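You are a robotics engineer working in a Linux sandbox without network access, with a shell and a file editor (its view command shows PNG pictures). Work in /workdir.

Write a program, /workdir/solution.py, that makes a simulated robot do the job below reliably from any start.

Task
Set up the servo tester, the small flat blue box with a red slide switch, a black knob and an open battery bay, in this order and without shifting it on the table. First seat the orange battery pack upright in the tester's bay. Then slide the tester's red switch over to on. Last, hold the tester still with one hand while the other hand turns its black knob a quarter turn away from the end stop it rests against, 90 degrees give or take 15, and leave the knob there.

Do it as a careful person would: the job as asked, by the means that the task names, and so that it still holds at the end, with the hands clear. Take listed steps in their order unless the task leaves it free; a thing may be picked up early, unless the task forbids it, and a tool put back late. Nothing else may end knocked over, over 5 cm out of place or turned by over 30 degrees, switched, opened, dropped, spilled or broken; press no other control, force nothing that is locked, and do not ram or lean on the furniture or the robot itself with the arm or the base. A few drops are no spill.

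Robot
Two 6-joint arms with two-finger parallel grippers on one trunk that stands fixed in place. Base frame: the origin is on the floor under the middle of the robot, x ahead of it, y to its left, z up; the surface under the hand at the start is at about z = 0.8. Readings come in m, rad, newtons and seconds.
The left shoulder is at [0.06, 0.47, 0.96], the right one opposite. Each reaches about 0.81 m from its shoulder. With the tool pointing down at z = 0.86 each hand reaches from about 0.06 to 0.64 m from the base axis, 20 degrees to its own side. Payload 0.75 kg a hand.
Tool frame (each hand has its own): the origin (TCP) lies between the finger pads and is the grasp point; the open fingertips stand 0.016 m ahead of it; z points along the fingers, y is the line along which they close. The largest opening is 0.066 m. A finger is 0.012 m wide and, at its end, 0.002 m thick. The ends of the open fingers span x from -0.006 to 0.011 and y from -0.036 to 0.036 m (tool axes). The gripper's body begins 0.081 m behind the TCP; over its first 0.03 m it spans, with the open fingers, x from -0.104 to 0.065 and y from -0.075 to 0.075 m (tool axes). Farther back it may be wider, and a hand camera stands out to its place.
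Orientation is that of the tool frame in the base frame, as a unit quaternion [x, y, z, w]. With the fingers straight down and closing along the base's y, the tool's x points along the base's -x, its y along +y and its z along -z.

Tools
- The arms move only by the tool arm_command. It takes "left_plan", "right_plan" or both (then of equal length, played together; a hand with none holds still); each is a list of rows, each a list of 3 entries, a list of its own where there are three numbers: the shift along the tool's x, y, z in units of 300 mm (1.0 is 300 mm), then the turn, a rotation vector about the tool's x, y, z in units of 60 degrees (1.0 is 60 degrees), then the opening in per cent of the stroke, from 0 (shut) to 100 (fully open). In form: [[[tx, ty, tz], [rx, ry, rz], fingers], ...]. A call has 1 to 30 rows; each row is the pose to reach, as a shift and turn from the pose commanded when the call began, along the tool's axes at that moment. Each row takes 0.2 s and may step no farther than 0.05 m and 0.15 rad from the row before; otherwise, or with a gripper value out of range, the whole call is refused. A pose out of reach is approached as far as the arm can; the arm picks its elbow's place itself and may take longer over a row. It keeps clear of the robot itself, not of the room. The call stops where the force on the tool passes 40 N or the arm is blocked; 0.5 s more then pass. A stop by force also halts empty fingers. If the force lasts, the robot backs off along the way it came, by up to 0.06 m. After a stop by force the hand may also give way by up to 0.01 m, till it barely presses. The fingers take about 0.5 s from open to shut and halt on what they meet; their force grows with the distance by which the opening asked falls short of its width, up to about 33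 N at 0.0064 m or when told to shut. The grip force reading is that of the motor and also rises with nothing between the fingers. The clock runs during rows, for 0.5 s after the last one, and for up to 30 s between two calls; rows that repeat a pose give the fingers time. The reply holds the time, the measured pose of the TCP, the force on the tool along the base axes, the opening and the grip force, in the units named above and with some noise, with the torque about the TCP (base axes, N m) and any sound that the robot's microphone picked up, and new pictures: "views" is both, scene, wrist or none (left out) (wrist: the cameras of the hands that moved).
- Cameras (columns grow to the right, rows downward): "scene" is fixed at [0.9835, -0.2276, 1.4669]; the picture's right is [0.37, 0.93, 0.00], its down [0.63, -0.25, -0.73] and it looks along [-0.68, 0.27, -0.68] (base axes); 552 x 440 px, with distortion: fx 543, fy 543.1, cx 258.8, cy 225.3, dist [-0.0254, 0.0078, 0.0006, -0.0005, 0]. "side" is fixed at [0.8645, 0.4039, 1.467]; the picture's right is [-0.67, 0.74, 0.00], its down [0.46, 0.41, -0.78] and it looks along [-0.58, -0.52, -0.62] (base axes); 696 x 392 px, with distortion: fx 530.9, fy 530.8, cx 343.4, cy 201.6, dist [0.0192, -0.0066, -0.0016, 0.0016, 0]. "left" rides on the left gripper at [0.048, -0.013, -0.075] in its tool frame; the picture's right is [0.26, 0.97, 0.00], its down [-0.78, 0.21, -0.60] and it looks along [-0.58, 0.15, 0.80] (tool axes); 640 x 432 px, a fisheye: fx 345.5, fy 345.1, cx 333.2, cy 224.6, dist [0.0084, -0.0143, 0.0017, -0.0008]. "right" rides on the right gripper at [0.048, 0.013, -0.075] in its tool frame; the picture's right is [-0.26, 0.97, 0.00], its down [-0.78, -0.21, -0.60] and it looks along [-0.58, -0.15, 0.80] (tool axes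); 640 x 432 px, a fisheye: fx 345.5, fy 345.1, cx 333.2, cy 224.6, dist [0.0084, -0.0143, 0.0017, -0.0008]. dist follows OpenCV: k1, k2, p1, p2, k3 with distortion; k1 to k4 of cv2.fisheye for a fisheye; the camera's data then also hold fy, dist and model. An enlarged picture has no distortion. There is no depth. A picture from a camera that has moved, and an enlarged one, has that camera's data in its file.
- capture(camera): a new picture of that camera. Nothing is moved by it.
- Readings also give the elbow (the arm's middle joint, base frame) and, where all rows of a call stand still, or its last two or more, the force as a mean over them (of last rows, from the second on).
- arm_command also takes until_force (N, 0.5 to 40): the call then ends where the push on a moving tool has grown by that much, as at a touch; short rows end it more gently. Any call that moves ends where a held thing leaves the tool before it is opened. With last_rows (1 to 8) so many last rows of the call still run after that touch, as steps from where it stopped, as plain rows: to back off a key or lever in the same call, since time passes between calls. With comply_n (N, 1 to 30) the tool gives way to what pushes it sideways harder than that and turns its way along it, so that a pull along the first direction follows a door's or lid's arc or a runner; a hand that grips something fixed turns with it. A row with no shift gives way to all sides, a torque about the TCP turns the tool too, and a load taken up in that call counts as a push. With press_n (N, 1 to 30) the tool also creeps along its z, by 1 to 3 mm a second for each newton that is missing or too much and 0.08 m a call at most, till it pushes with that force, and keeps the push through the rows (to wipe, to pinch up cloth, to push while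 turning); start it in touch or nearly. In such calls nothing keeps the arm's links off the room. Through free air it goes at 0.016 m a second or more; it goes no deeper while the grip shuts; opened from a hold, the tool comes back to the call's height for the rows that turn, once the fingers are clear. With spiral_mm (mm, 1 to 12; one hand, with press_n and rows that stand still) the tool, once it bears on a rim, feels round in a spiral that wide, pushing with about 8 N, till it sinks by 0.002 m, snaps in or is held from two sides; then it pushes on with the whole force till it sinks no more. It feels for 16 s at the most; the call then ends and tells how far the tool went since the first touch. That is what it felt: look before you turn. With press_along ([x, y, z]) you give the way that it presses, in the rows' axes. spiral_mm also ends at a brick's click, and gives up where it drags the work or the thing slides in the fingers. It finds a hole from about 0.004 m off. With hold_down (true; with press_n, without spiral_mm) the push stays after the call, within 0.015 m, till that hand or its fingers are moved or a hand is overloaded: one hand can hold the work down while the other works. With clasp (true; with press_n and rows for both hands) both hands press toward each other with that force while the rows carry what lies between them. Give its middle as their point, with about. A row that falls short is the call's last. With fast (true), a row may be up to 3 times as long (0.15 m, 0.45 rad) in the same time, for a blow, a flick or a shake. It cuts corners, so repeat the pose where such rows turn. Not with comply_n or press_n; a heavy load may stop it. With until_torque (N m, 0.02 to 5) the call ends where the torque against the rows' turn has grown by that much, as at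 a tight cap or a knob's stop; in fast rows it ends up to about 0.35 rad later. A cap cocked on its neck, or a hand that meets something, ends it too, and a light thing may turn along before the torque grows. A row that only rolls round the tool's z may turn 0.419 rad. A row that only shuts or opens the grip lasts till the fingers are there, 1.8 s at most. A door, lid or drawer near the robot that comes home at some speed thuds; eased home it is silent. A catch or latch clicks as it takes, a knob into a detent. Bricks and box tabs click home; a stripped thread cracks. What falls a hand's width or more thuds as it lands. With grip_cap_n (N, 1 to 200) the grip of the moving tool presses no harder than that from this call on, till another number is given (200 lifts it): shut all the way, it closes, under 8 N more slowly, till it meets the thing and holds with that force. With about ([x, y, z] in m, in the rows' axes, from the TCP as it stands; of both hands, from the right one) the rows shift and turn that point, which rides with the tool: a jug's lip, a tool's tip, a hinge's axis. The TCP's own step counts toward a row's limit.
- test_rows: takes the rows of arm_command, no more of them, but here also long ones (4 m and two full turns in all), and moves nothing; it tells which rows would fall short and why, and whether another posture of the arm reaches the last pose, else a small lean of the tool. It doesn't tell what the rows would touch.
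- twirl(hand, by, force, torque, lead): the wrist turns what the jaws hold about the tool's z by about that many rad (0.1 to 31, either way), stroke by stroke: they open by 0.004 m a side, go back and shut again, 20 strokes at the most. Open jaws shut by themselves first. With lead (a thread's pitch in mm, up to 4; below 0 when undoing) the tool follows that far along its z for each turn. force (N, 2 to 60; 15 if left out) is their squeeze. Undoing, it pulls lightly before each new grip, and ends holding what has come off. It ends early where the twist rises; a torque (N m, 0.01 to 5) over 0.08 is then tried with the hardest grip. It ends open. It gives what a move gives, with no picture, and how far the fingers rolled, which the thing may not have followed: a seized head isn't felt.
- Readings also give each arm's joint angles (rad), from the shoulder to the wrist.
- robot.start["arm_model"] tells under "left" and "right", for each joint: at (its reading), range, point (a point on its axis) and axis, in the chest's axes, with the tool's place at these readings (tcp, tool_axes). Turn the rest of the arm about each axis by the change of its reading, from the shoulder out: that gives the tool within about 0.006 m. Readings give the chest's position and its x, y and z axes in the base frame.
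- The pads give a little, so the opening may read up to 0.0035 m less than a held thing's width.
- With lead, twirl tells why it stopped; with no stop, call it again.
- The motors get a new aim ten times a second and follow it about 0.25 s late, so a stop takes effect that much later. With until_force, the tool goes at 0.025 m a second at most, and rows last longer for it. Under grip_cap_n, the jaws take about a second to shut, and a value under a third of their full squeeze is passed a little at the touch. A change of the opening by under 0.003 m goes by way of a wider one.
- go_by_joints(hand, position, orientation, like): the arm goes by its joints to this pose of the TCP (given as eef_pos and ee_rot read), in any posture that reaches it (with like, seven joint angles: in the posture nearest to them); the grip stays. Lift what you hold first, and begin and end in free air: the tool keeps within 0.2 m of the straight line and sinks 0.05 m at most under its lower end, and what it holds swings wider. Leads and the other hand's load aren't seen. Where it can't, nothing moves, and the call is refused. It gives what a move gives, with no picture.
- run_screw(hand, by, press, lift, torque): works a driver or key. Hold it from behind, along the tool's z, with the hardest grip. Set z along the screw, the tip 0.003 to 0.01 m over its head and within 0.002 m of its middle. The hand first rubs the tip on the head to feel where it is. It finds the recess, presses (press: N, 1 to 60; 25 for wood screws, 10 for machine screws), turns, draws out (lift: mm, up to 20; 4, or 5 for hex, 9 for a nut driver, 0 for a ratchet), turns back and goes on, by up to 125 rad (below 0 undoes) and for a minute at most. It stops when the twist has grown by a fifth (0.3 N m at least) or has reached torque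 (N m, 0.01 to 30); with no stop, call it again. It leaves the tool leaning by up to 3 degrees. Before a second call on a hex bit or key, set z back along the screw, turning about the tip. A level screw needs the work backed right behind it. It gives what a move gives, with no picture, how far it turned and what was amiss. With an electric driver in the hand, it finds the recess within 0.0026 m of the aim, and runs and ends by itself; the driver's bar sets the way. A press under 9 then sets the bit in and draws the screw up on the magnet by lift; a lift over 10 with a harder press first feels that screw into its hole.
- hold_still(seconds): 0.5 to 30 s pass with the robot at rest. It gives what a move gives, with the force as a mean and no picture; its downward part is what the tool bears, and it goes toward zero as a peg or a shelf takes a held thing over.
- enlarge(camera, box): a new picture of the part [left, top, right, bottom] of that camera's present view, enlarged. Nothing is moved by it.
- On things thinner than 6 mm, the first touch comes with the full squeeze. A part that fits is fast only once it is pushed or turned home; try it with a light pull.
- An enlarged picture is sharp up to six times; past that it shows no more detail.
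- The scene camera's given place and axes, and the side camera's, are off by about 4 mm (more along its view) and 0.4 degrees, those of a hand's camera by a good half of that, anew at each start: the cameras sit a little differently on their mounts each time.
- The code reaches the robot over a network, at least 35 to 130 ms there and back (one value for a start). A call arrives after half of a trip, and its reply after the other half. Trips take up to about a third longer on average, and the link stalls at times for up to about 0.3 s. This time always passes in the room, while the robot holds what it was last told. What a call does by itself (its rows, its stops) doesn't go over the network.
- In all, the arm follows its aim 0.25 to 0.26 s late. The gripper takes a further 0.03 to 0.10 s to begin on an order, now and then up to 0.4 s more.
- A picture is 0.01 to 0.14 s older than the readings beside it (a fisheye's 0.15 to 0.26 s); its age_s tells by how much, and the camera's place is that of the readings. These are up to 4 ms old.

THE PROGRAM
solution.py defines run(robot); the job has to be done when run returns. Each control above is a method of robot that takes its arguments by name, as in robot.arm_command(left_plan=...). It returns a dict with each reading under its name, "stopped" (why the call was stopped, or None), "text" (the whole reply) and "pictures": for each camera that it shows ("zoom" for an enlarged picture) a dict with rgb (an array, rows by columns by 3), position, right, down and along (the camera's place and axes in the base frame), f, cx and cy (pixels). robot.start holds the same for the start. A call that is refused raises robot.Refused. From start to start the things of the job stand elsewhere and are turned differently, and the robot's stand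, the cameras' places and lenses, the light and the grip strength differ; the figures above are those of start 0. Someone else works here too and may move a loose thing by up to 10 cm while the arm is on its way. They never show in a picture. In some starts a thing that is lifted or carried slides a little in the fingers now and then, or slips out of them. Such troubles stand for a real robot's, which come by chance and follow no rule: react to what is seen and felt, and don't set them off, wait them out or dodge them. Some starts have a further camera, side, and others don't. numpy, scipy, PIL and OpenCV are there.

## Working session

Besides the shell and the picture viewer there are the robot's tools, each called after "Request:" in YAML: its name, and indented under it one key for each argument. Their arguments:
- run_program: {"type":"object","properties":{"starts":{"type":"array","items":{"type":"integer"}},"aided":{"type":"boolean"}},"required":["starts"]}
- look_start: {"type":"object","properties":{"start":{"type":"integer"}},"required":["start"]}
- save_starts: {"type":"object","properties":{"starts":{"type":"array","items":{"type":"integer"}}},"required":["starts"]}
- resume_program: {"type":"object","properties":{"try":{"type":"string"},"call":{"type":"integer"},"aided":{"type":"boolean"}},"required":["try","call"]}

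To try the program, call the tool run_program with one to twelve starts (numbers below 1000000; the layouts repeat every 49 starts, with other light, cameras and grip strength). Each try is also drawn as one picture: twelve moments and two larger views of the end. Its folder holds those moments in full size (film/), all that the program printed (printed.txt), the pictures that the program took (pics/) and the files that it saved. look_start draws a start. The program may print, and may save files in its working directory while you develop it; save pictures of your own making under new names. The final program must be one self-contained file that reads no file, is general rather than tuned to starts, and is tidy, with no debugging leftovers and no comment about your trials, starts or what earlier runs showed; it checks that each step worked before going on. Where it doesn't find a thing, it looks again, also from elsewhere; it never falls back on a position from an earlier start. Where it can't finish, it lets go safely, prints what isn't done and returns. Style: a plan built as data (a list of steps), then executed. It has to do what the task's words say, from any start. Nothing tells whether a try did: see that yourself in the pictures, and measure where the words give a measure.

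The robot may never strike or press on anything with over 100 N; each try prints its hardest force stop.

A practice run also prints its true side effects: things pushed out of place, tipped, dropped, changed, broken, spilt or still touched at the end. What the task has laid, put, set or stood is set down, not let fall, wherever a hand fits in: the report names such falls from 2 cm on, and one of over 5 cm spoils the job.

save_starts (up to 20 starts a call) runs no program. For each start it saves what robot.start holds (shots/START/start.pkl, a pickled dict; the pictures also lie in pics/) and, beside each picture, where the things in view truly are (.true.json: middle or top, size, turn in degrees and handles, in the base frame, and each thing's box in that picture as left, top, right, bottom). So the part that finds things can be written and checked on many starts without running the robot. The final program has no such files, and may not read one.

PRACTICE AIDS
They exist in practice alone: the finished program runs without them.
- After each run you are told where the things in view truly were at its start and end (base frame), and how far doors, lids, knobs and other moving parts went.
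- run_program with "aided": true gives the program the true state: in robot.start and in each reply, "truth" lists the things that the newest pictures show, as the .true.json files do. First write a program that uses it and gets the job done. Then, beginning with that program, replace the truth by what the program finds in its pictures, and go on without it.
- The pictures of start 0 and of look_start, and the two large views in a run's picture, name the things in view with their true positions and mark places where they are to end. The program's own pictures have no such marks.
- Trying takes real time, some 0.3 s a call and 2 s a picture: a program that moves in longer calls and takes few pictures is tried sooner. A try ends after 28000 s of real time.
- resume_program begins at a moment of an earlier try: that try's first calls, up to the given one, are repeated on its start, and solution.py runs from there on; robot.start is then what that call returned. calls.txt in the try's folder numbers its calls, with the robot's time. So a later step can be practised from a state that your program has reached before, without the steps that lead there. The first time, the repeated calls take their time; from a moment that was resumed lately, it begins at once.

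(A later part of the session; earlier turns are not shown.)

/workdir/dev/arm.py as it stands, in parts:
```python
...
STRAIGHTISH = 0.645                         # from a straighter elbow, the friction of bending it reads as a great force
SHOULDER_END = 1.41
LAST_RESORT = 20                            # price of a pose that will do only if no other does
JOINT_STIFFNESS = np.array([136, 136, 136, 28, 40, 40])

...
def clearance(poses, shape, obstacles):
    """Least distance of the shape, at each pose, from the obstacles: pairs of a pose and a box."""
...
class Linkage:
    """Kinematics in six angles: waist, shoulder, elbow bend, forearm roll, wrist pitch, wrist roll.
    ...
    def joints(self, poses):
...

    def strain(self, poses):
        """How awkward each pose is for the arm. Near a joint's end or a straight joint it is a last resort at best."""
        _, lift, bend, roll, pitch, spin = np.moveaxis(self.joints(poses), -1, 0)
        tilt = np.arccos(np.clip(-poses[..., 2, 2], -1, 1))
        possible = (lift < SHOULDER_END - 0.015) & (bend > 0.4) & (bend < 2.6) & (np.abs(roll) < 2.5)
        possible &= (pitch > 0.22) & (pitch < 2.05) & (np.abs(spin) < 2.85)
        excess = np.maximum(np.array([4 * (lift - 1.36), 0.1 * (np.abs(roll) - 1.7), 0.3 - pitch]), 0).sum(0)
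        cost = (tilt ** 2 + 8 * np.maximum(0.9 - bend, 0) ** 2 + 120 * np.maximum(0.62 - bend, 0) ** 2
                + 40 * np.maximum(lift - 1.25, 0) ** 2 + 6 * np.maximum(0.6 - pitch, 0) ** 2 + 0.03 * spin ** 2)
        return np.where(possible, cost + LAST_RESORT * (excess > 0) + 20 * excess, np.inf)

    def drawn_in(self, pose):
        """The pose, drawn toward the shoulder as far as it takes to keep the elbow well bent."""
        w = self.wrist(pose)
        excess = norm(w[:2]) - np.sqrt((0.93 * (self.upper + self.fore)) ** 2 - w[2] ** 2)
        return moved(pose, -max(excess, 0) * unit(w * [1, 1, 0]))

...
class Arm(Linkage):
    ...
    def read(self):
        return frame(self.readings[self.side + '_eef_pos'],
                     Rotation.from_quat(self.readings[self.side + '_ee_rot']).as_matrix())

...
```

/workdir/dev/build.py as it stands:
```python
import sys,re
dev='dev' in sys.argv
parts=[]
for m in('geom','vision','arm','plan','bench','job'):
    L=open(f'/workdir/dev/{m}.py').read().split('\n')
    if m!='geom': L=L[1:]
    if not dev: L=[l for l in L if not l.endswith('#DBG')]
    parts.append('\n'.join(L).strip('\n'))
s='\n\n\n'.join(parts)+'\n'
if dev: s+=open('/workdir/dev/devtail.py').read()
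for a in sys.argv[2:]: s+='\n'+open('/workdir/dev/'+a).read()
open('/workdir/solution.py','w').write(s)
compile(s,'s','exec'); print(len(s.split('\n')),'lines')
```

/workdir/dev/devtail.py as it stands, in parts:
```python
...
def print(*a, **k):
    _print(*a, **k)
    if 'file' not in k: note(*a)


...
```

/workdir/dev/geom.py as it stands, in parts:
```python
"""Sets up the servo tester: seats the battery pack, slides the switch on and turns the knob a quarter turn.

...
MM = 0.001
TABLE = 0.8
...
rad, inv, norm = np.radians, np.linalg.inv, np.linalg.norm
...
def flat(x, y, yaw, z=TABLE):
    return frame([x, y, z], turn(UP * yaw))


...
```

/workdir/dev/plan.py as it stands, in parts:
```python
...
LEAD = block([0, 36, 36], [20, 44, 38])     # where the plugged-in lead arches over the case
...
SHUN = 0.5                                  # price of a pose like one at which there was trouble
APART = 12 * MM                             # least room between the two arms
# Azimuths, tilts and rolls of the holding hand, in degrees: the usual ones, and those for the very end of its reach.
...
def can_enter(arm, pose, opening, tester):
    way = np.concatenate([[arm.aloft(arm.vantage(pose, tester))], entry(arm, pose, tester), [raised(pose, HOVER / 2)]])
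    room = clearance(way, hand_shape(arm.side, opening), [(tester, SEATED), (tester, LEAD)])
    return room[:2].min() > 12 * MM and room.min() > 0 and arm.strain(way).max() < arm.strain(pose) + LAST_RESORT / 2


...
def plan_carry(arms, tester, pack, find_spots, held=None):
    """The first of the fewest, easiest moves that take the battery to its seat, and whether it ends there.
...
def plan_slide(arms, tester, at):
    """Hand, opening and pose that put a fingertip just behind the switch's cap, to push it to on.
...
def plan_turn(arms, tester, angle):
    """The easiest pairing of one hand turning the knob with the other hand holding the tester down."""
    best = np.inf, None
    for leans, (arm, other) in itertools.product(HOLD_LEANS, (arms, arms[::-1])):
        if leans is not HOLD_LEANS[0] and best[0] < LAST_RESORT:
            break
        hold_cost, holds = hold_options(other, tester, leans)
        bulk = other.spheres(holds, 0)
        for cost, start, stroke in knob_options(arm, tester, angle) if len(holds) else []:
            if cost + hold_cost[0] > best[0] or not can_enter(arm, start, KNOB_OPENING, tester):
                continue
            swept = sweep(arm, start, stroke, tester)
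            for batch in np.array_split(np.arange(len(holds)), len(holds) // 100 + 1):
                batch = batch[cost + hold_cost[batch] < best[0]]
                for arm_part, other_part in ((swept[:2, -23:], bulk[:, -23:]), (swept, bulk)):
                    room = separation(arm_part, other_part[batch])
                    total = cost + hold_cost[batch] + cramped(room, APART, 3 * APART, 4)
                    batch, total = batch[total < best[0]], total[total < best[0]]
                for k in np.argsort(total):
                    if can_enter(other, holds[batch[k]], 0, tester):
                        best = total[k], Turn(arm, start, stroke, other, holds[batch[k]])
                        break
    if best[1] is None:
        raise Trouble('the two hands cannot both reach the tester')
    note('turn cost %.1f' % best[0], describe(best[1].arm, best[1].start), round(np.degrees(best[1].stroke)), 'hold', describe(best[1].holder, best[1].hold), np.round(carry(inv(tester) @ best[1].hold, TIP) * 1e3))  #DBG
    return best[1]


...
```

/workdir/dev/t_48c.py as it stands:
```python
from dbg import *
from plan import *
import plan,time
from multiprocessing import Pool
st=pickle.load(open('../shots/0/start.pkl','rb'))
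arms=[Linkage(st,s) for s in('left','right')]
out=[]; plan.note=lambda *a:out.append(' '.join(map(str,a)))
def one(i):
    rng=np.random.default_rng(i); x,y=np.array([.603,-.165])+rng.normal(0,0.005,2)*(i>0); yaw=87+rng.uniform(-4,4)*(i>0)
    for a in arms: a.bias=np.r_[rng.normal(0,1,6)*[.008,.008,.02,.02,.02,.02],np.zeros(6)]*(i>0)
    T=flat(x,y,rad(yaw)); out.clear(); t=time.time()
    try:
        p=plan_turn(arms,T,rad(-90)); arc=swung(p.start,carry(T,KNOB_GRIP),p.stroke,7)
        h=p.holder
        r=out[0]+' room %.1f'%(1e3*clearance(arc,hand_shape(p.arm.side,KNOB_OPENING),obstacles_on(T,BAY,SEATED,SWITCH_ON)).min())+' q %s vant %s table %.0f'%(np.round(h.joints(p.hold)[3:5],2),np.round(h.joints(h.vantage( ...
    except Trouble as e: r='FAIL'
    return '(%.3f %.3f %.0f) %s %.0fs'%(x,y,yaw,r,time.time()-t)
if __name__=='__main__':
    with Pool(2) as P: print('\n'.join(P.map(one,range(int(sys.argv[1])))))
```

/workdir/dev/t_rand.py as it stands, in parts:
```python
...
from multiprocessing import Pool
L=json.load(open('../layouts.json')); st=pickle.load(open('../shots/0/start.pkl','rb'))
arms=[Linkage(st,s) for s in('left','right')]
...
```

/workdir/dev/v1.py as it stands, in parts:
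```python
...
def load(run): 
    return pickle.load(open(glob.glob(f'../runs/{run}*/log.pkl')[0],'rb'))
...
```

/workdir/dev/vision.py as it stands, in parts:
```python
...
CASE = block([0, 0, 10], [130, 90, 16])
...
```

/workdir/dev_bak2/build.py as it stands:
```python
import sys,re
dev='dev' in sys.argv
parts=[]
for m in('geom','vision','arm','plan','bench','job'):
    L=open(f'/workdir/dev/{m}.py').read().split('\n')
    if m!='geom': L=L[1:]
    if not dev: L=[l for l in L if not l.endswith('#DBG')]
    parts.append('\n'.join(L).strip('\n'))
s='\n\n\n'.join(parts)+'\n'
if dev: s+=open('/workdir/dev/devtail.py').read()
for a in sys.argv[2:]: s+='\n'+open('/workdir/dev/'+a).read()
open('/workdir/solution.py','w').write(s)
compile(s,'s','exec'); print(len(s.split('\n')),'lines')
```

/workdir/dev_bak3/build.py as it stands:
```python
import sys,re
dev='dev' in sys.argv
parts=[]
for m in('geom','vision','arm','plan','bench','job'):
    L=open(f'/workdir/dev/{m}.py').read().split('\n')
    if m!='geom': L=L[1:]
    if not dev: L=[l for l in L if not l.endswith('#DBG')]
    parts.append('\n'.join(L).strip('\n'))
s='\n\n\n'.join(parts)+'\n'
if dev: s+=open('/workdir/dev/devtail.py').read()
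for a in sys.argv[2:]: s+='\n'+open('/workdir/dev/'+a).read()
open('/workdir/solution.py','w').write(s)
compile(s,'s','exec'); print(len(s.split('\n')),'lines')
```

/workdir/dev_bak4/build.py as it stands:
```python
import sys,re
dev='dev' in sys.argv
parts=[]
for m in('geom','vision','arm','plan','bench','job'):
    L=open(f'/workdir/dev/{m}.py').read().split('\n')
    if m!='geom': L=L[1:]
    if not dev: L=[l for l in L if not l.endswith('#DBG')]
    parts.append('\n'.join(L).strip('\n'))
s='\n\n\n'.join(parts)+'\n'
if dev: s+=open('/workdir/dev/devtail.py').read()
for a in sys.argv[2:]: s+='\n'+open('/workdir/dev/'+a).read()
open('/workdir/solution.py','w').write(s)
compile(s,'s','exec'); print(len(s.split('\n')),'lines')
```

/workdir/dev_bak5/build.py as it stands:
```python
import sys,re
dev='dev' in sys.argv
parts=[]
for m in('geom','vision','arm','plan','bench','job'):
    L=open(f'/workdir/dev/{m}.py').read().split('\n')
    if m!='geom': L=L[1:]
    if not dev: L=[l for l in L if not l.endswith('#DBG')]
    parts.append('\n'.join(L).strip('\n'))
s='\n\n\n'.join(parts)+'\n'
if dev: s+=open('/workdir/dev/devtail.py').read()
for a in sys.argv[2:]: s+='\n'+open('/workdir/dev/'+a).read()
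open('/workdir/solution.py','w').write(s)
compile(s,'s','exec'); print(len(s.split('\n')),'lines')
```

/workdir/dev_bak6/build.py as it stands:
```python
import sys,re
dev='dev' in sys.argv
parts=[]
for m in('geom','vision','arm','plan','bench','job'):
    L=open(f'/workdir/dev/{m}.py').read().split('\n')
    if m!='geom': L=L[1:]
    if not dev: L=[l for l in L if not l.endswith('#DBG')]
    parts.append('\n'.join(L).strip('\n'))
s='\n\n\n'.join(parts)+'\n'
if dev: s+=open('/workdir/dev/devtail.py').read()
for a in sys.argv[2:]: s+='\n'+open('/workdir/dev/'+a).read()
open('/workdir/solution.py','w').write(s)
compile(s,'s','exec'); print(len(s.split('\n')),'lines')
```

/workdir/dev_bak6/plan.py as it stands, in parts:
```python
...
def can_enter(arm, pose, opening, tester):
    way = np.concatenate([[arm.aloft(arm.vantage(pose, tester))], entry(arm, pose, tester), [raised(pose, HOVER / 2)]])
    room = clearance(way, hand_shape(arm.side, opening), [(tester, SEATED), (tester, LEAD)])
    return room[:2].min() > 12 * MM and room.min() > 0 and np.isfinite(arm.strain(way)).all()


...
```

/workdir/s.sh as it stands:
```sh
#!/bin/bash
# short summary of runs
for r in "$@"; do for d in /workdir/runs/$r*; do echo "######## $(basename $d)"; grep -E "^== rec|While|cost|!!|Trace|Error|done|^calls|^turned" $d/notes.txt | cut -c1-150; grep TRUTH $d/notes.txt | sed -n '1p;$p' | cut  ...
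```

```bash
cd /workdir; ./s.sh 044; python3 dev/shifts.py 044 | head -3; for d in runs/044_*; do echo "### $d"; grep -E "press left|^holding|knob gripped" $d/notes.txt | cut -c1-220; done
```

```text
######## 044_start146
carry cost 1.2 r tilt30 bank -0 bend1.29 lift0.80 > r tilt30 bank  0 bend0.85 lift0.99 width 0.022 at 6 seat
slide cost 0.8 r tilt12 bank-10 bend0.87 lift1.01 0.066 z [ 0.18 -0.11 -0.98] tips [[-62.0, -25.0, 24.0], [-93.0, 32.0, 12.0]] room 11
turn cost 30.9 r tilt29 bank-16 bend0.76 lift1.09 -22 hold l tilt70 bank-28 bend0.64 lift1.36 [56. 38. 26.]
turned 24.247164171732447 holder [3.3 1.3 0.6 | -0.4 0.3 -0.3]
turned 48.4316207425351 holder [3.3 1.2 0.5 | -0.4 0.3 -0.2]
turned 72.59941170855191 holder [3.3 1.2 0.5 | -0.4 0.3 -0.2]
turned 89.93511418782445 holder [3.2 1.4 0.3 | -0.4 0.3 -0.2]
All steps are done.
calls 146 pictures 61 clock 249.6
 ry pack ([0.376, 0.012, 0.836], 47.0, 0);  switch 0.0;  tester ([0.603, -0.165, 0.822], 87.0, 0); er knob -70.0
 ry pack ([0.579, -0.202, 0.858], 88.0, 0);  switch 0.012;  tester ([0.603, -0.164, 0.822], 88.0, 0); er knob 19.2
######## 044_start48
carry cost 1.1 r tilt24 bank  0 bend1.18 lift0.84 > r tilt24 bank -0 bend0.80 lift1.00 width 0.022 at 6 seat
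While trying to seat the battery pack in the bay: the battery pack does not go down.
== recover
carry cost 1.3 r tilt24 bank  0 bend0.72 lift0.99 > r tilt25 bank -0 bend0.80 lift1.00 width 0.022 at 5 seat
slide cost 0.8 r tilt12 bank-10 bend0.87 lift1.01 0.066 z [ 0.18 -0.11 -0.98] tips [[-62.0, -25.0, 24.0], [-93.0, 32.0, 12.0]] room 11
turn cost 31.3 r tilt29 bank-16 bend0.78 lift1.08 -22 hold l tilt70 bank-28 bend0.62 lift1.37 [56. 38. 26.]
turned 23.69464583942448 holder [2.3 0.7 0.6 | -0.3 0.6 -0.6]
turned 46.98736732620626 holder [2.1 0.7 0.5 | -0.3 0.6 -0.6]
turned 69.91345429394615 holder [2.1 0.7 0.5 | -0.3 0.6 -0.6]
turned 90.66986005041957 holder [2.0 0.8 0.4 | -0.3 0.6 -0.6]
All steps are done.
calls 176 pictures 78 clock 299.5
 ry pack ([0.376, 0.012, 0.836], 47.0, 0);  switch 0.0;  tester ([0.603, -0.165, 0.822], 87.0, 0); er knob -70.0
 ry pack ([0.579, -0.203, 0.858], 88.0, 0);  switch 0.012;  tester ([0.604, -0.164, 0.822], 88.0, 0); er knob 19.6
######## 044_start97
carry cost 1.2 r tilt30 bank -0 bend1.30 lift0.79 > r tilt30 bank -0 bend0.85 lift0.99 width 0.022 at 6 seat
slide cost 0.8 r tilt12 bank-10 bend0.86 lift1.02 0.066 z [ 0.18 -0.11 -0.98] tips [[-62.0, -25.0, 24.0], [-93.0, 32.0, 12.0]] room 11
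turn cost 30.6 r tilt29 bank-16 bend0.77 lift1.08 -22 hold l tilt70 bank-28 bend0.60 lift1.38 [56. 38. 26.]
turned 24.209489408412978 holder [2.4 1.2 0.3 | -0.3 0.1 -0.6]
turned 47.189945515926276 holder [2.1 1.2 0.1 | -0.3 0.0 -0.5]
turned 71.21032828478397 holder [2.1 1.3 0.1 | -0.4 0.1 -0.4]
turned 90.48583167621618 holder [2.1 1.4 0.0 | -0.4 0.1 -0.4]
All steps are done.
calls 163 pictures 62 clock 277.0
 ry pack ([0.376, 0.012, 0.836], 47.0, 0);  switch 0.0;  tester ([0.603, -0.165, 0.822], 87.0, 0); er knob -70.0
 ry pack ([0.581, -0.201, 0.858], 88.0, 0);  switch 0.012;  tester ([0.604, -0.164, 0.822], 88.0, 0); er knob 20.4
3 [[0.  0.  1.3 1.4 1. ]
 [0.  0.  1.4 1.4 1. ]
 [0.  0.  1.5 1.4 1. ]
### runs/044_start146
   press left lead [ -0.  50.  30.  15. -14.  -0.] q [-0.8   1.36  0.63 -1.77  0.23  1.44] e [ -0. -36. -22. -24.  12.   6.] [2.2, -3.0, 13.7]
holding [69.3 44.7 30.8 | 125.0 76.8 -102.2] [69.3 44.3 34.2 | 125.1 75.9 -102.4]
knob gripped 0.0239 [-2.3  0.9  4.1] bend 0.76
knob gripped 0.0244 [-1.4  1.6  3.8] bend 0.74
knob gripped 0.024 [-1.8  1.5  3.7] bend 0.75
knob gripped 0.024 [-1.9  1.2  4.4] bend 0.75
### runs/044_start48
   press left lead [ -0.  50.  30.  15. -10.  -0.] q [-0.8   1.36  0.62 -1.67  0.22  1.34] e [ -0. -37. -34.  -6.   8. -12.] [5.1, -5.0, 13.2]
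holding [68.9 44.6 32.0 | 125.9 76.2 -101.8] [69.3 44.2 34.2 | 125.3 75.7 -102.5]
knob gripped 0.0232 [-1.2  1.8  5.9] bend 0.75
knob gripped 0.0237 [-1.5  0.7  4.7] bend 0.75
knob gripped 0.0231 [-1.6  1.1  5.9] bend 0.75
knob gripped 0.0231 [-2.2 -0.1  5.7] bend 0.75
### runs/044_start97
   press left lead [ -0.  45.  27.  17. -10.   0.] q [-0.78  1.37  0.61 -1.66  0.29  1.36] e [ -2. -36. -24. -12.   5.  -8.] [6.9, -8.3, 13.1]
holding [69.6 43.8 31.5 | -127.5 -73.6 102.9] [69.6 43.7 34.2 | -127.8 -73.1 103.1]
knob gripped 0.0242 [-2.2  0.6  3.4] bend 0.76
knob gripped 0.024 [-1.8  0.9  3.1] bend 0.76
knob gripped 0.023 [-0.9  2.9  7.6] bend 0.74
knob gripped 0.0245 [-1.9  0.9  2.4] bend 0.76
```

```bash
cd /workdir; sed -n '/carry cost/,/== recover/p' runs/044_start48/notes.txt | head -70 | cut -c1-230; echo ......; sed -n '/^turn cost/,/^turned/p' runs/044_start48/notes.txt | cut -c1-200
```

```text
carry cost 1.1 r tilt24 bank  0 bend1.18 lift0.84 > r tilt24 bank -0 bend0.80 lift1.00 width 0.022 at 6 seat
    16.5 r n21 way -+-+-- miss [ 1  0 -7 -5  5 -1] mm [ 0.5 -0.3  1.7] terms [[0, 2], [26, 19], [2, 6], [-4, 3], [6, 3], [0, 2]]
sight right ['0.77', '0.77'] [242 295] [ 1.7  1.6 -1.5 -1.1 -0.5  0.1] surprise 1 sd [0.6 0.3 0.4] pack [-0.0 -0.0 -0.0 | 0.0 -0.0 0.0]
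    23.1 r n26 way +++--+ miss [ 0 -1  5  5 -4 -2] mm [-1.  -0.2 -1. ] terms [[0, 2], [26, 19], [5, 5], [-1, 3], [3, 3], [-2, 3]]
sight right ['0.53', '0.53'] [52 78] [-2.  -1.9 -0.1 -0.1 -0.3  0.4] surprise 2 sd [1.3 1.5 0.7] pack [0.7 1.0 0.0 | 0.0 0.0 0.3]
    26.1 r n 8 way -+-0-- miss [-1 -4  2  7  0 -9] mm [-0.7 -0.   1.4] terms [[0, 2], [24, 20], [6, 5], [-1, 3], [3, 3], [-8, 2]]
sight right ['0.49', '0.50'] [49 78] [-0.5 -0.2 -0.6 -0.  -0.  -0.1] surprise 2 sd [1.2 1.2 0.5] pack [-0.1 0.1 0.0 | 0.0 0.0 0.3]
    28.9 r n 7 way -+---- miss [ 1 -3  4 -2  0 11] mm [-0.8 -0.6  0.2] terms [[0, 2], [24, 20], [7, 6], [-2, 3], [3, 3], [-1, 2]]
sight right ['0.38', '0.38'] [37 78] [ 0.2  0.5 -0.6 -0.1 -0.1  0. ] surprise 2 sd [1.2 1.1 0.4] pack [0.7 -0.3 0.0 | 0.0 -0.0 -0.2]
    30.9 r n 3 way -+-++- miss [ 0  0 -2  2  4  1] mm [-0.4 -0.   0. ] terms [[0, 2], [24, 20], [7, 5], [-1, 3], [4, 2], [-1, 2]]
sight right ['0.49', '0.49'] [48 78] [ 0.3  0.3 -0.5  0.  -0.  -0. ] surprise 1 sd [1.2 1.  0.3] pack [-1.3 0.2 0.0 | 0.0 0.0 -0.4]
gripped 0.0214 0.022000000000000002 [-1.7 0.8 0.7 | -0.1 0.1 0.5]
    39.8 r n28 way -+-+-- miss [ -1   8 -11  -1   4   0] mm [ 1.5 -0.1 -1.2] terms [[0, 2], [27, 20], [0, 5], [-3, 3], [7, 2], [-1, 2]]
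track [60, 57, 61, 60, 55, 61, 57, 55, 56, 57, 48, 43, 40, 45, 38, 34, 34, 32, 27, 29, 29] [[27, 57], [0, 0], [34, 53]] tester [[123, 154], [182, 235], [89, 116]] [-1.4 1.1 1.5 | 0.1 0.2 -2.0] sd [0.3 0.4 0.4 0.7 0.6 1. ] view [-0
    45.0 r n 6 way 0+-+-- miss [  0  -5  17  -3 -10   2] mm [-1.2 -1.1 -2.7] terms [[0, 2], [26, 20], [7, 5], [-5, 3], [2, 2], [0, 2]]
    47.4 r n 4 way 0+-+-- miss [ 1  4 -2  0  0  0] mm [-0.   0.4 -1.7] terms [[0, 2], [27, 20], [6, 5], [-5, 3], [2, 2], [0, 2]]
track [52, 53, 51, 49, 49, 34, 28, 40, 39, 27, 36, 29, 24, 33, 22, 19, 28, 19, 23, 22, 21] [[27, 55], [0, 0], [26, 59]] tester [[122, 162], [218, 285], [160, 204]] [1.9 -1.0 1.2 | 0.6 0.5 3.2] sd [0.3 0.3 0.4 0.7 0.6 0.9] view [ 0
off [2.3 -0.9 -0.5 | 0.7 0.6 3.3] [  1.9  -0.5 -36.5]
    52.1 r n 4 way --++-+ miss [ 2 -3  5 -1 -2  0] mm [-1.1  0.5  0.1] terms [[0, 2], [25, 19], [8, 4], [-5, 3], [1, 2], [0, 2]]
    54.0 r n 3 way -+-++0 miss [-1  3 -4  0  5  2] mm [ 0.1 -0.7 -0.4] terms [[0, 2], [26, 19], [7, 4], [-5, 3], [3, 1], [0, 2]]
track [53, 53, 55, 54, 56, 45, 32, 35, 37, 31, 33, 37, 28, 28, 31, 24, 37, 27, 25, 28, 20] [[28, 57], [0, 0], [28, 54]] tester [[128, 167], [230, 298], [151, 195]] [-1.2 0.7 -0.4 | -0.6 -0.8 -2.7] sd [0.3 0.3 0.4 0.7 0.5 0.8] view
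off [-1.9 0.6 -0.8 | -0.3 -0.8 -2.8] [ -1.4   0.4 -36.8]
    58.9 r n 4 way ++--+- miss [ 0 -3  6  2 -6 -2] mm [ 0.1 -0.   0.1] terms [[0, 2], [25, 19], [9, 4], [-5, 3], [0, 2], [-1, 2]]
track [56, 53, 55, 55, 55, 43, 32, 48, 46, 34, 48, 36, 33, 32, 32, 28, 38, 27, 27, 25, 23] [[26, 56], [0, 0], [30, 58]] tester [[126, 162], [214, 283], [151, 195]] [-0.2 -0.2 0.1 | 0.7 1.1 0.4] sd [0.3 0.3 0.4 0.6 0.5 0.9] view [ 
off [-0.2 -0.4 0.2 | 0.5 1.0 0.3] [ -0.9  -0.  -35.8]
    64.3 r n 7 way --++-- miss [ -1  -3 -17   5  12   5] mm [1.5 1.3 7.3] terms [[0, 2], [25, 19], [9, 4], [-5, 3], [0, 2], [-1, 2]]
lowered [-4.3 -1.5 -6.1 | 0.2 -0.5 -0.0] [1.5 1.3 7.3]
While trying to seat the battery pack in the bay: the battery pack does not go down.
   TRUTH ry pack ([0.58, -0.202, 0.887], 88.0, 1);  switch 0.0;  tester ([0.603, -0.165, 0.822], 87.0, 0); er knob -70.0; contact -0.0
== recover
carry cost 1.3 r tilt24 bank  0 bend0.72 lift0.99 > r tilt25 bank -0 bend0.80 lift1.00 width 0.022 at 5 seat
    79.9 r n15 way -+-++- miss [ -1   9 -10   1   2  -1] mm [ 1.7 -0.2 -1.9] terms [[0, 2], [28, 18], [1, 4], [-3, 3], [5, 2], [1, 2]]
sight right ['0.53', '0.53'] [113 193] [ 1.4  0.3 -1.8 -0.7 -0.4 -0.1] surprise 0 sd [1.6 1.8 1. ] pack [-0.0 -0.0 -0.0 | 0.0 -0.0 0.0]
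    82.9 r n 8 way ++++-- miss [-3  1 -2  0  6 -3] mm [-0.1 -1.5  0.1] terms [[0, 2], [28, 18], [0, 4], [-3, 3], [8, 2], [-1, 2]]
track [63, 62, 63, 62, 61, 64, 64, 61, 62, 45, 52, 64, 41, 33, 39, 31, 37, 31, 37, 31, 27] [[28, 56], [0, 0], [36, 58]] tester [[116, 147], [188, 241], [88, 110]] [0.8 0.0 0.0 | -0.0 0.2 0.7] sd [0.3 0.5 0.6 0.6 0.4 0.8] view [ 0.
    88.3 r n 6 way 0+++-- miss [ 0 -1  3  1 -4 -1] mm [ 0.2  0.  -0.1] terms [[0, 2], [28, 18], [1, 4], [-2, 3], [7, 2], [-1, 2]]
    90.3 r n 4 way 0+++-- miss [ 0 -2  6 -1 -3 -2] mm [-0.5 -0.4 -0.4] terms [[0, 2], [27, 18], [3, 4], [-3, 3], [6, 2], [-2, 2]]
track [56, 52, 55, 53, 52, 42, 33, 56, 45, 34, 36, 33, 31, 45, 31, 26, 36, 28, 26, 25, 21] [[27, 56], [0, 0], [29, 56]] tester [[130, 164], [220, 291], [150, 195]] [0.3 -0.2 0.2 | 0.1 0.2 0.1] sd [0.2 0.4 0.4 0.7 0.5 0.7] view [ 0
off [-0.2 0.3 -0.2 | 0.0 0.3 0.2] [ -0.3   0.3 -36.2]
    95.8 r n 7 way 0+++-- miss [ 1  3 -4 -1  0 -1] mm [ 0.4  0.6 -0.3] terms [[0, 2], [27, 18], [3, 4], [-3, 3], [6, 2], [-2, 2]]
lowered [-0.4 -0.4 0.5 | 0.0 0.0 -0.1] [ 0.4  0.6 -0.3]
    98.4 r n 7 way 0+++-- miss [ 1 -6  0 -2  1  1] mm [0.3 0.2 3.6] terms [[0, 2], [27, 18], [3, 4], [-3, 3], [6, 2], [-2, 2]]
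lowered [-1.7 -0.3 -3.2 | 0.3 -0.0 -0.2] [0.3 0.2 3.6]
   press right lead [ -0.  21.  12. -13.   3.  -0.] q [ 0.34  0.99  0.82  0.44  1.19 -1.32] e [-0. -3. -6.  6.  1. -2.] [-1.4, 0.1, 8.5]
pressed [-1.1 0.5 0.1 | 0.0 0.4 0.1]
   107.6 r n16 way ----+- miss [ 1 -2  5 -2 -6  3] mm [-0.   0.5 -0.5] terms [[0, 2], [27, 18], [5, 4], [-4, 3], [2, 2], [0, 2]]
   112.0 r n14 way +-+--+ miss [-2  3 -4  3 -2  1] mm [1.3 0.7 0.5] terms [[0, 2], [28, 18], [3, 4], [-1, 3], [0, 2], [0, 2]]
inspect [[249, 328], [248, 326]] [-0.0 -0.0 -0.0 | 0.0 -0.0 0.0]
seated? [[32, 48], [35, 48]] [-0.5 0.2 -0.5 | -0.1 -1.5 -0.1]
controls 0.0 [160.6 160.1]
   TRUTH ry pack ([0.579, -0.203, 0.858], 87.0, 0);  switch 0.0;  tester ([0.603, -0.165, 0.822], 87.0, 0); er knob -70.0
== slide the switch to on
slide cost 0.8 r tilt12 bank-10 bend0.87 lift1.01 0.066 z [ 0.18 -0.11 -0.98] tips [[-62.0, -25.0, 24.0], [-93.0, 32.0, 12.0]] room 11
   120.7 r n25 way ++++-- miss [  0  -7 -12   2  18  -4] mm [-0.6  0.2  7.4] terms [[0, 2], [24, 18], [-5, 5], [1, 3], [12, 2], [-3, 2]]
sight right ['0.80', '0.80'] [234 273] [-0.4  0.6 -1.1 -0.1  0.1  0.1] surprise 5 sd [0.4 0.3 0.4] pack [-0.0 0.0 0.0 | -0.0 -0.0 -0.0]
   124.1 r n10 way -+++-- miss [ 0  0  9  0 -7 -1] mm [-1.2 -0.3 -2.8] terms [[0, 2], [24, 18], [0, 5], [0, 3], [8, 2], [-3, 2]]
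sight right ['0.65', '0.65'] [101 136] [ 0.6  0.3  0.5  0.1 -0.   0. ] surprise 2 sd [0.3 0.2 0.3] pack [-0.0 0.0 0.0 | -0.0 -0.0 -0.0]
   126.5 r n 5 way 0++0-- miss [-1  2 -1 -2 -1  3] mm [ 0.4 -0.5 -1.2] terms [[0, 2], [25, 18], [-1, 5], [0, 3], [7, 2], [-2, 2]]
   128.7 r n 5 way 0+++-- miss [ 0 -2  8 -2 -4  2] mm [-1.1 -0.9 -1.4] terms [[0, 2], [24, 18], [2, 5], [-1, 3], [5, 2], [-1, 2]]
   130.5 r n 3 way 0+-++- miss [ 0 -2  7 -2 -3  2] mm [-0.9 -0.9 -1.3] terms [[0, 2], [24, 18], [4, 5], [-2, 3], [4, 3], [0, 2]]
   132.3 r n 3 way 0+-++- miss [ 0  0 -2 -2  1  2] mm [ 0.5 -0.4  0.2] terms [[0, 2], [24, 18], [4, 5], [-2, 3], [4, 3], [0, 2]]
   134.4 r n 4 way ++-0++ miss [ 0  0 -3 -1 -3  3] mm [1.5 0.2 1. ] terms [[0, 2], [24, 18], [4, 5], [-2, 3], [4, 3], [0, 2]]
inspect [[209, 286], [245, 320]] [-0.0 -0.0 -0.0 | 0.0 0.0 0.0]
controls 0.3 [160.5 160.4 159.7]
   pushed [ 4.3 -1.5  1. ]
   137.1 r n 4 way ++-0++ miss [-1 -1  0 -2 -4  4] mm [ 0.9 -0.5  0.4] terms [[0, 2], [24, 18], [4, 5], [-2, 3], [4, 3], [0, 2]]
inspect [[227, 297], [243, 317]] [0.0 0.0 -0.0 | 0.0 0.0 -0.0]
controls 3.8 [158.8 160.5 159.8]
   pushed [ 7.8 -1.   0.4]
   139.7 r n 4 way ++-0++ miss [ 0  9 -6 -2 -1  4] mm [ 0.8  0.2 -3.2] terms [[0, 2], [24, 18], [4, 5], [-2, 3], [4, 3], [0, 2]]
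......
turn cost 31.3 r tilt29 bank-16 bend0.78 lift1.08 -22 hold l tilt70 bank-28 bend0.62 lift1.37 [56. 38. 26.]
   179.8 l n32 way -+--++ miss [ -3  -5  -2  18  -5 -17] mm [-1.7 -1.8  2.6] terms [[0, 1], [26, 19], [3, 6], [12, 4], [-4, 3], [-11, 2]]
sight left ['0.63', '0.63'] [128 183] [ 3.9 -1.8  3.1 -1.2 -0.7  0.1] surprise 1 sd [1.1 0.7 0.8] pack [0.0 -0.0 -0.0 | -0.0 -0.0 0.0]
   183.7 l n12 way -+-+-- miss [  1   3  -3  16   4 -16] mm [-0.2 -0.  -1.4] terms [[0, 2], [27, 19], [1, 5], [14, 3], [-1, 4], [-14, 1]]
sight left ['0.69', '0.69'] [131 169] [-0.1  0.9 -1.4  0.2 -0.  -0.2] surprise 4 sd [0.5 0.4 0.2] pack [0.0 -0.0 -0.0 | -0.0 -0.0 0.0]
   186.1 l n 5 way -+---+ miss [  0  -3  -1  33   1 -33] mm [-0.6 -0.5  1.6] terms [[0, 1], [26, 19], [1, 5], [14, 5], [-1, 4], [-14, 3]]
   188.3 l n 5 way 0+--0+ miss [  0  -2  -6  39  -1 -39] mm [ 0.2 -0.6  2.1] terms [[0, 1], [26, 19], [-2, 5], [14, 5], [-1, 4], [-14, 4]]
   190.1 l n 3 way 0++-++ miss [  0   3 -14  70  -1 -70] mm [ 0.2 -0.9  0.5] terms [[0, 1], [26, 19], [-7, 8], [14, 5], [-1, 4], [-14, 5]]
   press left lead [ -0.  50.  30.  15. -10.  -0.] q [-0.8   1.36  0.62 -1.67  0.22  1.34] e [ -0. -37. -34.  -6.   8. -12.] [5.1, -5.0, 13.2]
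holding [68.9 44.6 32.0 | 125.9 76.2 -101.8] [69.3 44.2 34.2 | 125.3 75.7 -102.5]
   197.1 r n17 way +++--+ miss [ 0 -4  7 -1 -4  2] mm [-0.8 -0.6  0. ] terms [[1, 2], [21, 18], [8, 5], [-4, 2], [2, 2], [4, 2]]
sight right ['0.69', '0.69'] [152 201] [-0.2 -0.   1.9  0.1 -0.5  0.2] surprise 3 sd [0.5 0.7 0.5] pack [0.0 -0.0 -0.0 | -0.0 -0.0 0.0]
   200.7 r n11 way ++-+++ miss [ -3   0   0   4   1 -10] mm [ 0.5 -1.3 -0.1] terms [[0, 2], [20, 18], [8, 5], [0, 2], [3, 2], [-4, 2]]
sight right ['0.49', '0.49'] [ 97 178] [-0.5 -0.1 -1.3  0.1 -0.  -0.1] surprise 2 sd [0.2 0.4 0.3] pack [0.0 -0.0 -0.0 | -0.0 -0.0 0.0]
   203.1 r n 5 way +++--+ miss [ 0  4 -1 -3  5  6] mm [-0.7 -1.3 -3.2] terms [[0, 2], [22, 18], [8, 5], [-2, 2], [6, 3], [-1, 2]]
   204.9 r n 3 way 0-0+-- miss [ 0 -1  4  2 -8 -1] mm [ 0.2  0.4 -0.4] terms [[0, 2], [22, 18], [8, 5], [-1, 2], [3, 3], [-2, 1]]
   207.1 r n 5 way 0++--+ miss [ 0  1 -2  3  3 -2] mm [-0.3 -0.  -0.5] terms [[0, 2], [22, 18], [7, 5], [0, 2], [4, 3], [-2, 1]]
knob gripped 0.0232 [-1.2  1.8  5.9] bend 0.75
   211.5 r n 7 way ++--++ miss [ 0 -3  6 -1 -4  8] mm [-0.4  0.1  0. ] terms [[0, 2], [22, 18], [7, 5], [0, 2], [4, 3], [-2, 1]]
   217.3 r n15 way --++-- miss [ 0  1 -2  0 -4 -3] mm [1.1 0.4 0.7] terms [[0, 2], [22, 18], [6, 5], [0, 2], [1, 3], [-5, 1]]
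inspect [[115, 187], [171, 238]] [0.6 -0.0 -0.0 | 0.0 0.0 0.3]
sight right ['0.64', '0.64'] [125 176] [-0.2  0.3 -0.   0.  -0.1  0. ] surprise 1 sd [0.2 0.3 0.2] pack [0.0 0.0 0.0 | 0.0 -0.0 -0.0]
controls 11.8 [136.8 136.8]
turned 23.69464583942448 holder [2.3 0.7 0.6 | -0.3 0.6 -0.6]
```

```bash
cd /workdir/dev; python3 - <<'E'
s=open('arm.py').read()
old=s[s.index("    def strain(self, poses):"):s.index("    def drawn_in")]
new='''    def strain(self, poses):
        """How awkward each pose is for the arm; steep and then infinite toward a joint's end or a straight joint."""
        _, lift, bend, roll, pitch, spin = np.moveaxis(self.joints(poses), -1, 0)
        tilt = np.arccos(np.clip(-poses[..., 2, 2], -1, 1))
        fine = (lift < SHOULDER_END - 0.015) & (bend > 0.4) & (bend < 2.6) & (np.abs(roll) < 2.5)
        fine &= (pitch > 0.22) & (pitch < 2.05) & (np.abs(spin) < 2.85)
        cost = (tilt ** 2 + 8 * np.maximum(0.9 - bend, 0) ** 2 + 120 * np.maximum(0.62 - bend, 0) ** 2
                + 40 * np.maximum(lift - 1.25, 0) ** 2 + 6 * np.maximum(0.6 - pitch, 0) ** 2 + 0.03 * spin ** 2)
        cost += 80 * np.maximum(lift - 1.36, 0) + 2 * np.maximum(np.abs(roll) - 1.7, 0) + 20 * np.maximum(0.3 - pitch, 0)
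        return np.where(fine, cost, np.inf)

'''
s=s.replace(old,new)
s=s.replace("SHOULDER_END = 1.41\nLAST_RESORT = 20                            # price of a pose that will do only if no other does\n","SHOULDER_END = 1.41                         # the shoulder takes no command to go lower\n")
open('arm.py','w').write(s)
s=open('plan.py').read()
s=s.replace("arm.strain(way).max() < arm.strain(pose) + LAST_RESORT / 2","np.isfinite(arm.strain(way)).all()")
s=s.replace("best[0] < LAST_RESORT","best[0] < AWKWARD")
s=s.replace("APART = 12 * MM ","AWKWARD = 6.0                               # price from which a wider search is worth while\nAPART = 12 * MM ")
open('plan.py','w').write(s)
import json,pickle
L=json.load(open('../layouts.json'))
for k in range(40,49):
    d=json.load(open(f'../shots/{k}/pics/000_scene.true.json'))
    d=d if isinstance(d,list) else d['things']
    g={t['name']:t for t in d}
    L[str(k)]={'b':g['battery pack']['centre'][:2]+[g['battery pack']['yaw']],'t':g['servo tester']['centre'][:2]+[g['servo tester']['yaw']]}
    print(k,L[str(k)])
json.dump(L,open('../layouts.json','w'))
E
cat > t_all.py <<'E'
import sys; sys.path.insert(0,sys.argv[1])
import json,pickle,time
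from plan import *
import plan
L=json.load(open('/workdir/layouts.json')); st=pickle.load(open('/workdir/shots/0/start.pkl','rb'))
arms=[Linkage(st,s) for s in('left','right')]
out=[]; plan.note=lambda *a:out.append(' '.join(map(str,a)))
for s,l in L.items():
    T=flat(*l['t'][:2],rad(l['t'][2])); B=flat(*l['b'][:2],rad(l['b'][2]),TABLE+.036)
    spots=np.array([flat(x, y, 0) for x in (0.36, 0.42, 0.48) for y in (-0.12, -0.06, 0, 0.06, 0.12)])
    spots=spots[clearance(spots, np.zeros((1, 4)), [(T, CASE), (T, LEAD)]) > 60 * MM][:,:2,3]
    for f in (lambda:plan_carry(arms,T,B,lambda:spots),lambda:plan_slide(arms,T,0),lambda:plan_turn(arms,T,rad(-90))):
        out.clear()
        try: f()
        except Trouble as e: out.append('FAIL')
        print(s,out[0][:135],flush=True)
E
cp t_all.py /tmp/t_all.py; cd /tmp; (python3 t_all.py /workdir/dev_bak6 > old.txt &  python3 t_all.py /workdir/dev > new.txt; wait); diff old.txt new.txt; grep turn new.txt | sort -k4 -n -r | head -12; awk 'length>120' /workdir/dev/arm.py | grep -v DBG
```

```text
40 {'b': [0.502, 0.099, 172.0], 't': [0.428, -0.007, 110.0]}
41 {'b': [0.439, 0.075, 165.0], 't': [0.549, -0.099, 173.0]}
42 {'b': [0.515, 0.208, 24.0], 't': [0.531, 0.085, -121.0]}
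43 {'b': [0.448, 0.252, -6.0], 't': [0.485, -0.167, -98.0]}
44 {'b': [0.349, 0.116, -21.0], 't': [0.479, 0.076, 36.0]}
45 {'b': [0.398, 0.211, 155.0], 't': [0.467, -0.039, 161.0]}
46 {'b': [0.28, 0.087, -50.0], 't': [0.544, -0.028, -83.0]}
47 {'b': [0.421, -0.065, -83.0], 't': [0.51, -0.206, -95.0]}
48 {'b': [0.376, 0.012, 47.0], 't': [0.603, -0.165, 87.0]}
3c3
< 0 turn cost 5.7 r tilt52 bank  0 bend0.62 lift1.26 -22 hold l tilt54 bank-53 bend0.67 lift1.26 [44. 38. 23.]
---
> 0 turn cost 5.6 r tilt52 bank  0 bend0.62 lift1.26 -22 hold l tilt60 bank  0 bend0.73 lift1.25 [50. 37. 25.]
33c33
< 10 turn cost 5.1 r tilt40 bank  0 bend0.69 lift1.18 -45 hold l tilt48 bank 47 bend0.88 lift1.07 [-58.  34.  49.]
---
> 10 turn cost 5.0 r tilt40 bank  0 bend0.69 lift1.18 -45 hold l tilt60 bank-59 bend0.59 lift1.33 [44. 38. 23.]
42c42
< 13 turn cost 4.6 r tilt 9 bank  8 bend0.70 lift1.09 -45 hold l tilt60 bank  0 bend0.74 lift1.25 [ 56. -38.  25.]
---
> 13 turn cost 4.6 r tilt 9 bank  8 bend0.70 lift1.09 -45 hold l tilt60 bank-34 bend0.73 lift1.25 [ 55. -38.  25.]
87c87
< 28 turn cost 8.5 r tilt22 bank 16 bend0.67 lift1.12 -15 hold l tilt54 bank-31 bend0.68 lift1.24 [57. 36. 25.]
---
> 28 turn cost 8.4 r tilt22 bank 16 bend0.67 lift1.12 -15 hold l tilt54 bank-24 bend0.69 lift1.24 [56. 37. 25.]
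114c114
< 37 turn cost 4.3 r tilt41 bank  8 bend0.64 lift1.20 -45 hold l tilt60 bank 17 bend1.01 lift1.12 [-55. -10.  25.]
---
> 37 turn cost 4.2 r tilt41 bank  8 bend0.64 lift1.20 -45 hold l tilt60 bank 34 bend1.14 lift1.05 [-56. -19.  25.]
147c147
< 48 FAIL
---
> 48 turn cost 9.8 r tilt29 bank-16 bend0.77 lift1.09 -22 hold l tilt70 bank-28 bend0.63 lift1.36 [56. 38. 26.]
48 turn cost 9.8 r tilt29 bank-16 bend0.77 lift1.09 -22 hold l tilt70 bank-28 bend0.63 lift1.36 [56. 38. 26.]
28 turn cost 8.4 r tilt22 bank 16 bend0.67 lift1.12 -15 hold l tilt54 bank-24 bend0.69 lift1.24 [56. 37. 25.]
0 turn cost 5.6 r tilt52 bank  0 bend0.62 lift1.26 -22 hold l tilt60 bank  0 bend0.73 lift1.25 [50. 37. 25.]
10 turn cost 5.0 r tilt40 bank  0 bend0.69 lift1.18 -45 hold l tilt60 bank-59 bend0.59 lift1.33 [44. 38. 23.]
13 turn cost 4.6 r tilt 9 bank  8 bend0.70 lift1.09 -45 hold l tilt60 bank-34 bend0.73 lift1.25 [ 55. -38.  25.]
11 turn cost 4.6 r tilt16 bank 16 bend0.84 lift1.02 -45 hold l tilt54 bank 31 bend0.78 lift1.20 [ 56. -36.  25.]
17 turn cost 4.4 r tilt11 bank  8 bend0.76 lift1.06 -90 hold l tilt60 bank 59 bend0.74 lift1.21 [-59.  34.  50.]
37 turn cost 4.2 r tilt41 bank  8 bend0.64 lift1.20 -45 hold l tilt60 bank 34 bend1.14 lift1.05 [-56. -19.  25.]
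39 turn cost 3.7 r tilt 4 bank  0 bend1.35 lift0.74 -45 hold l tilt54 bank 31 bend0.85 lift1.16 [ 57. -36.  25.]
29 turn cost 3.7 r tilt 4 bank  0 bend0.86 lift1.01 -45 hold l tilt54 bank-31 bend0.83 lift1.17 [ 55. -38.  25.]
31 turn cost 3.5 r tilt48 bank  0 bend0.60 lift1.26 -45 hold l tilt40 bank-24 bend0.84 lift1.10 [62. 37. 24.]
2 turn cost 3.4 r tilt 8 bank  0 bend0.68 lift1.10 -45 hold l tilt60 bank 34 bend0.95 lift1.15 [56. 37. 25.]
        cost += 80 * np.maximum(lift - 1.36, 0) + 2 * np.maximum(np.abs(roll) - 1.7, 0) + 20 * np.maximum(0.3 - pitch, 0)
```

```bash
cd /workdir; grep -h "^turn cost" runs/0[23]*/notes.txt runs/04*/notes.txt | grep -E "hold l tilt54 bank-31.*\[57. 36. 25.\]" | grep -E "cost (7|8|9|1[0-9])\." | sed 's/.*hold//' | sort | uniq -c | sort -k6 | head -30; sed -n '/^turn cost/,$p' runs/044_start146/notes.txt | grep -E "sight left| l n" | cut -c1-150
```

```text
      4  l tilt54 bank-31 bend0.70 lift1.24 [57. 36. 25.]
      1  l tilt54 bank-31 bend0.68 lift1.25 [57. 36. 25.]
      1  l tilt54 bank-31 bend0.69 lift1.25 [57. 36. 25.]
      1  l tilt54 bank-31 bend0.64 lift1.26 [57. 36. 25.]
      2  l tilt54 bank-31 bend0.65 lift1.26 [57. 36. 25.]
   137.3 l n32 way -+--++ miss [  0  -2  -3  13  -3 -20] mm [-0.2 -0.7  1.2] terms [[0, 2], [24, 21], [4, 8], [13, 3], [-1, 3], [-5, 2]]
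sight left ['0.63', '0.63'] [125 179] [ 5.2  0.4  3.2 -0.9 -0.6  0.5] surprise 2 sd [1.1 0.7 0.8] pack [0.0 -0.0 0.0 | 0.0 0.0 -0.0]
   141.0 l n12 way -+-+-- miss [  3   3  10 -20   3  12] mm [-0.1  2.2 -5.2] terms [[1, 2], [25, 21], [11, 9], [0, 4], [2, 3], [5, 3]]
sight left ['0.56', '0.55'] [117 191] [-1.6  0.6 -1.8  0.2  0.1 -0.1] surprise 5 sd [0.6 0.4 0.2] pack [0.0 -0.0 0.0 | 0.0 0.0 -0.0]
   143.2 l n 4 way -+---+ miss [ 1  5 -7 -5 -2 -1] mm [ 1.3 -0.1 -0.2] terms [[1, 2], [27, 21], [8, 9], [-2, 4], [0, 3], [4, 3]]
   145.6 l n 6 way 0+--++ miss [ -1   0  -3   8  -3 -13] mm [ 0.4 -0.3  0.8] terms [[1, 2], [27, 21], [6, 8], [2, 4], [-1, 4], [-1, 5]]
   241.6 l n18 way +-+-++ miss [ -2 -10  -3 -13   1  11] mm [ 1.1 -1.6  8. ] terms [[0, 2], [23, 19], [5, 9], [-9, 4], [-1, 4], [8, 4]]
   249.6 l n31 way +-+++- miss [ 1  1  4 11  0 -7] mm [ 0.1  2.6 -1.6] terms [[1, 2], [23, 19], [7, 9], [0, 4], [0, 4], [2, 4]]
```

```bash
cd /workdir/dev; python3 - <<'E'
s=open('arm.py').read()
s=s.replace("""        cost += 80 * np.maximum(lift - 1.36, 0) + 2 * np.maximum(np.abs(roll) - 1.7, 0) + 20 * np.maximum(0.3 - pitch, 0)
        return np.where(fine, cost, np.inf)
""","""        steep = np.maximum([80 * (lift - 1.36), 2 * (np.abs(roll) - 1.7), 20 * (0.3 - pitch)], 0).sum(0)
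        return np.where(fine, cost + steep, np.inf)
""")
open('arm.py','w').write(s)
E
sed -i 's/rng.normal(0,0.005,2)/rng.normal(0,0.003,2)/; s/\[.008,.008,/[.008,.012,/' t_48c.py; python3 t_48c.py 60 > /tmp/48.txt; grep -c FAIL /tmp/48.txt; sort -k6 -n -r /tmp/48.txt | head -12 | cut -c1-190;  grep -v "tilt70\|tilt68" /tmp/48.txt | cut -c1-190
```

```text
3
(0.608 -0.163 84) turn cost 13.5 r tilt32 bank-16 bend0.81 lift1.07 -22 hold l tilt70 bank-28 bend0.55 lift1.38 [56. 38. 26.] room 3.4 q [-1.69  0.25] vant [-2.39  0.46] table 9 1s
(0.603 -0.167 86) turn cost 13.0 r tilt29 bank-16 bend0.76 lift1.09 -22 hold l tilt70 bank-28 bend0.59 lift1.39 [56. 38. 26.] room 5.2 q [-1.74  0.25] vant [-2.44  0.46] table 9 1s
(0.604 -0.163 83) turn cost 12.9 r tilt32 bank-16 bend0.84 lift1.05 -22 hold l tilt70 bank-28 bend0.61 lift1.39 [56. 38. 26.] room 3.5 q [-1.75  0.28] vant [-2.41  0.49] table 9 1s
(0.603 -0.164 84) turn cost 12.7 r tilt32 bank-16 bend0.86 lift1.05 -22 hold l tilt70 bank-28 bend0.62 lift1.38 [56. 38. 26.] room 3.4 q [-1.76  0.24] vant [-2.42  0.46] table 9 2s
(0.604 -0.168 90) turn cost 12.6 r tilt29 bank-16 bend0.77 lift1.07 -22 hold l tilt70 bank-28 bend0.63 lift1.39 [56. 38. 26.] room 6.8 q [-1.73  0.28] vant [-2.42  0.49] table 9 2s
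(0.598 -0.169 86) turn cost 12.5 r tilt29 bank-16 bend0.81 lift1.05 -22 hold l tilt70 bank-28 bend0.63 lift1.39 [56. 38. 26.] room 7.5 q [-1.74  0.26] vant [-2.4   0.48] table 9 1s
(0.606 -0.164 87) turn cost 12.4 r tilt29 bank-16 bend0.73 lift1.13 -22 hold l tilt70 bank-28 bend0.61 lift1.39 [56. 38. 26.] room 4.3 q [-1.72  0.29] vant [-2.4   0.51] table 9 1s
(0.605 -0.168 89) turn cost 12.4 r tilt29 bank-16 bend0.79 lift1.05 -22 hold l tilt70 bank-28 bend0.57 lift1.38 [56. 38. 26.] room 8.2 q [-1.71  0.26] vant [-2.41  0.48] table 9 2s
(0.604 -0.167 90) turn cost 12.3 r tilt29 bank-16 bend0.79 lift1.09 -22 hold l tilt70 bank-28 bend0.60 lift1.38 [56. 38. 26.] room 7.0 q [-1.75  0.26] vant [-2.41  0.48] table 9 1s
(0.606 -0.163 86) turn cost 11.3 r tilt32 bank-16 bend0.83 lift1.07 -22 hold l tilt68 bank-18 bend0.64 lift1.37 [56. 39. 26.] room 3.3 q [-1.58  0.26] vant [-2.35  0.43] table 8 2s
(0.601 -0.167 85) turn cost 11.3 r tilt29 bank-16 bend0.78 lift1.08 -22 hold l tilt70 bank-28 bend0.64 lift1.37 [56. 38. 26.] room 4.5 q [-1.73  0.24] vant [-2.4   0.46] table 9 2s
(0.606 -0.166 84) turn cost 11.2 r tilt32 bank-16 bend0.83 lift1.07 -22 hold l tilt70 bank-28 bend0.57 lift1.37 [56. 38. 26.] room 3.4 q [-1.63  0.31] vant [-2.35  0.52] table 9 2s
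(0.609 -0.173 89) FAIL 1s
(0.608 -0.174 89) FAIL 2s
(0.606 -0.174 85) FAIL 1s
```

```bash
cd /workdir/dev; python3 build.py dev; python3 -c "print([49*k+l for k,l in zip(range(14001,14013),[0,10,13,28,37,48,0,10,13,28,37,48])])"
```

```text
1824 lines
[686049, 686108, 686160, 686224, 686282, 686342, 686343, 686402, 686454, 686518, 686576, 686636]
```

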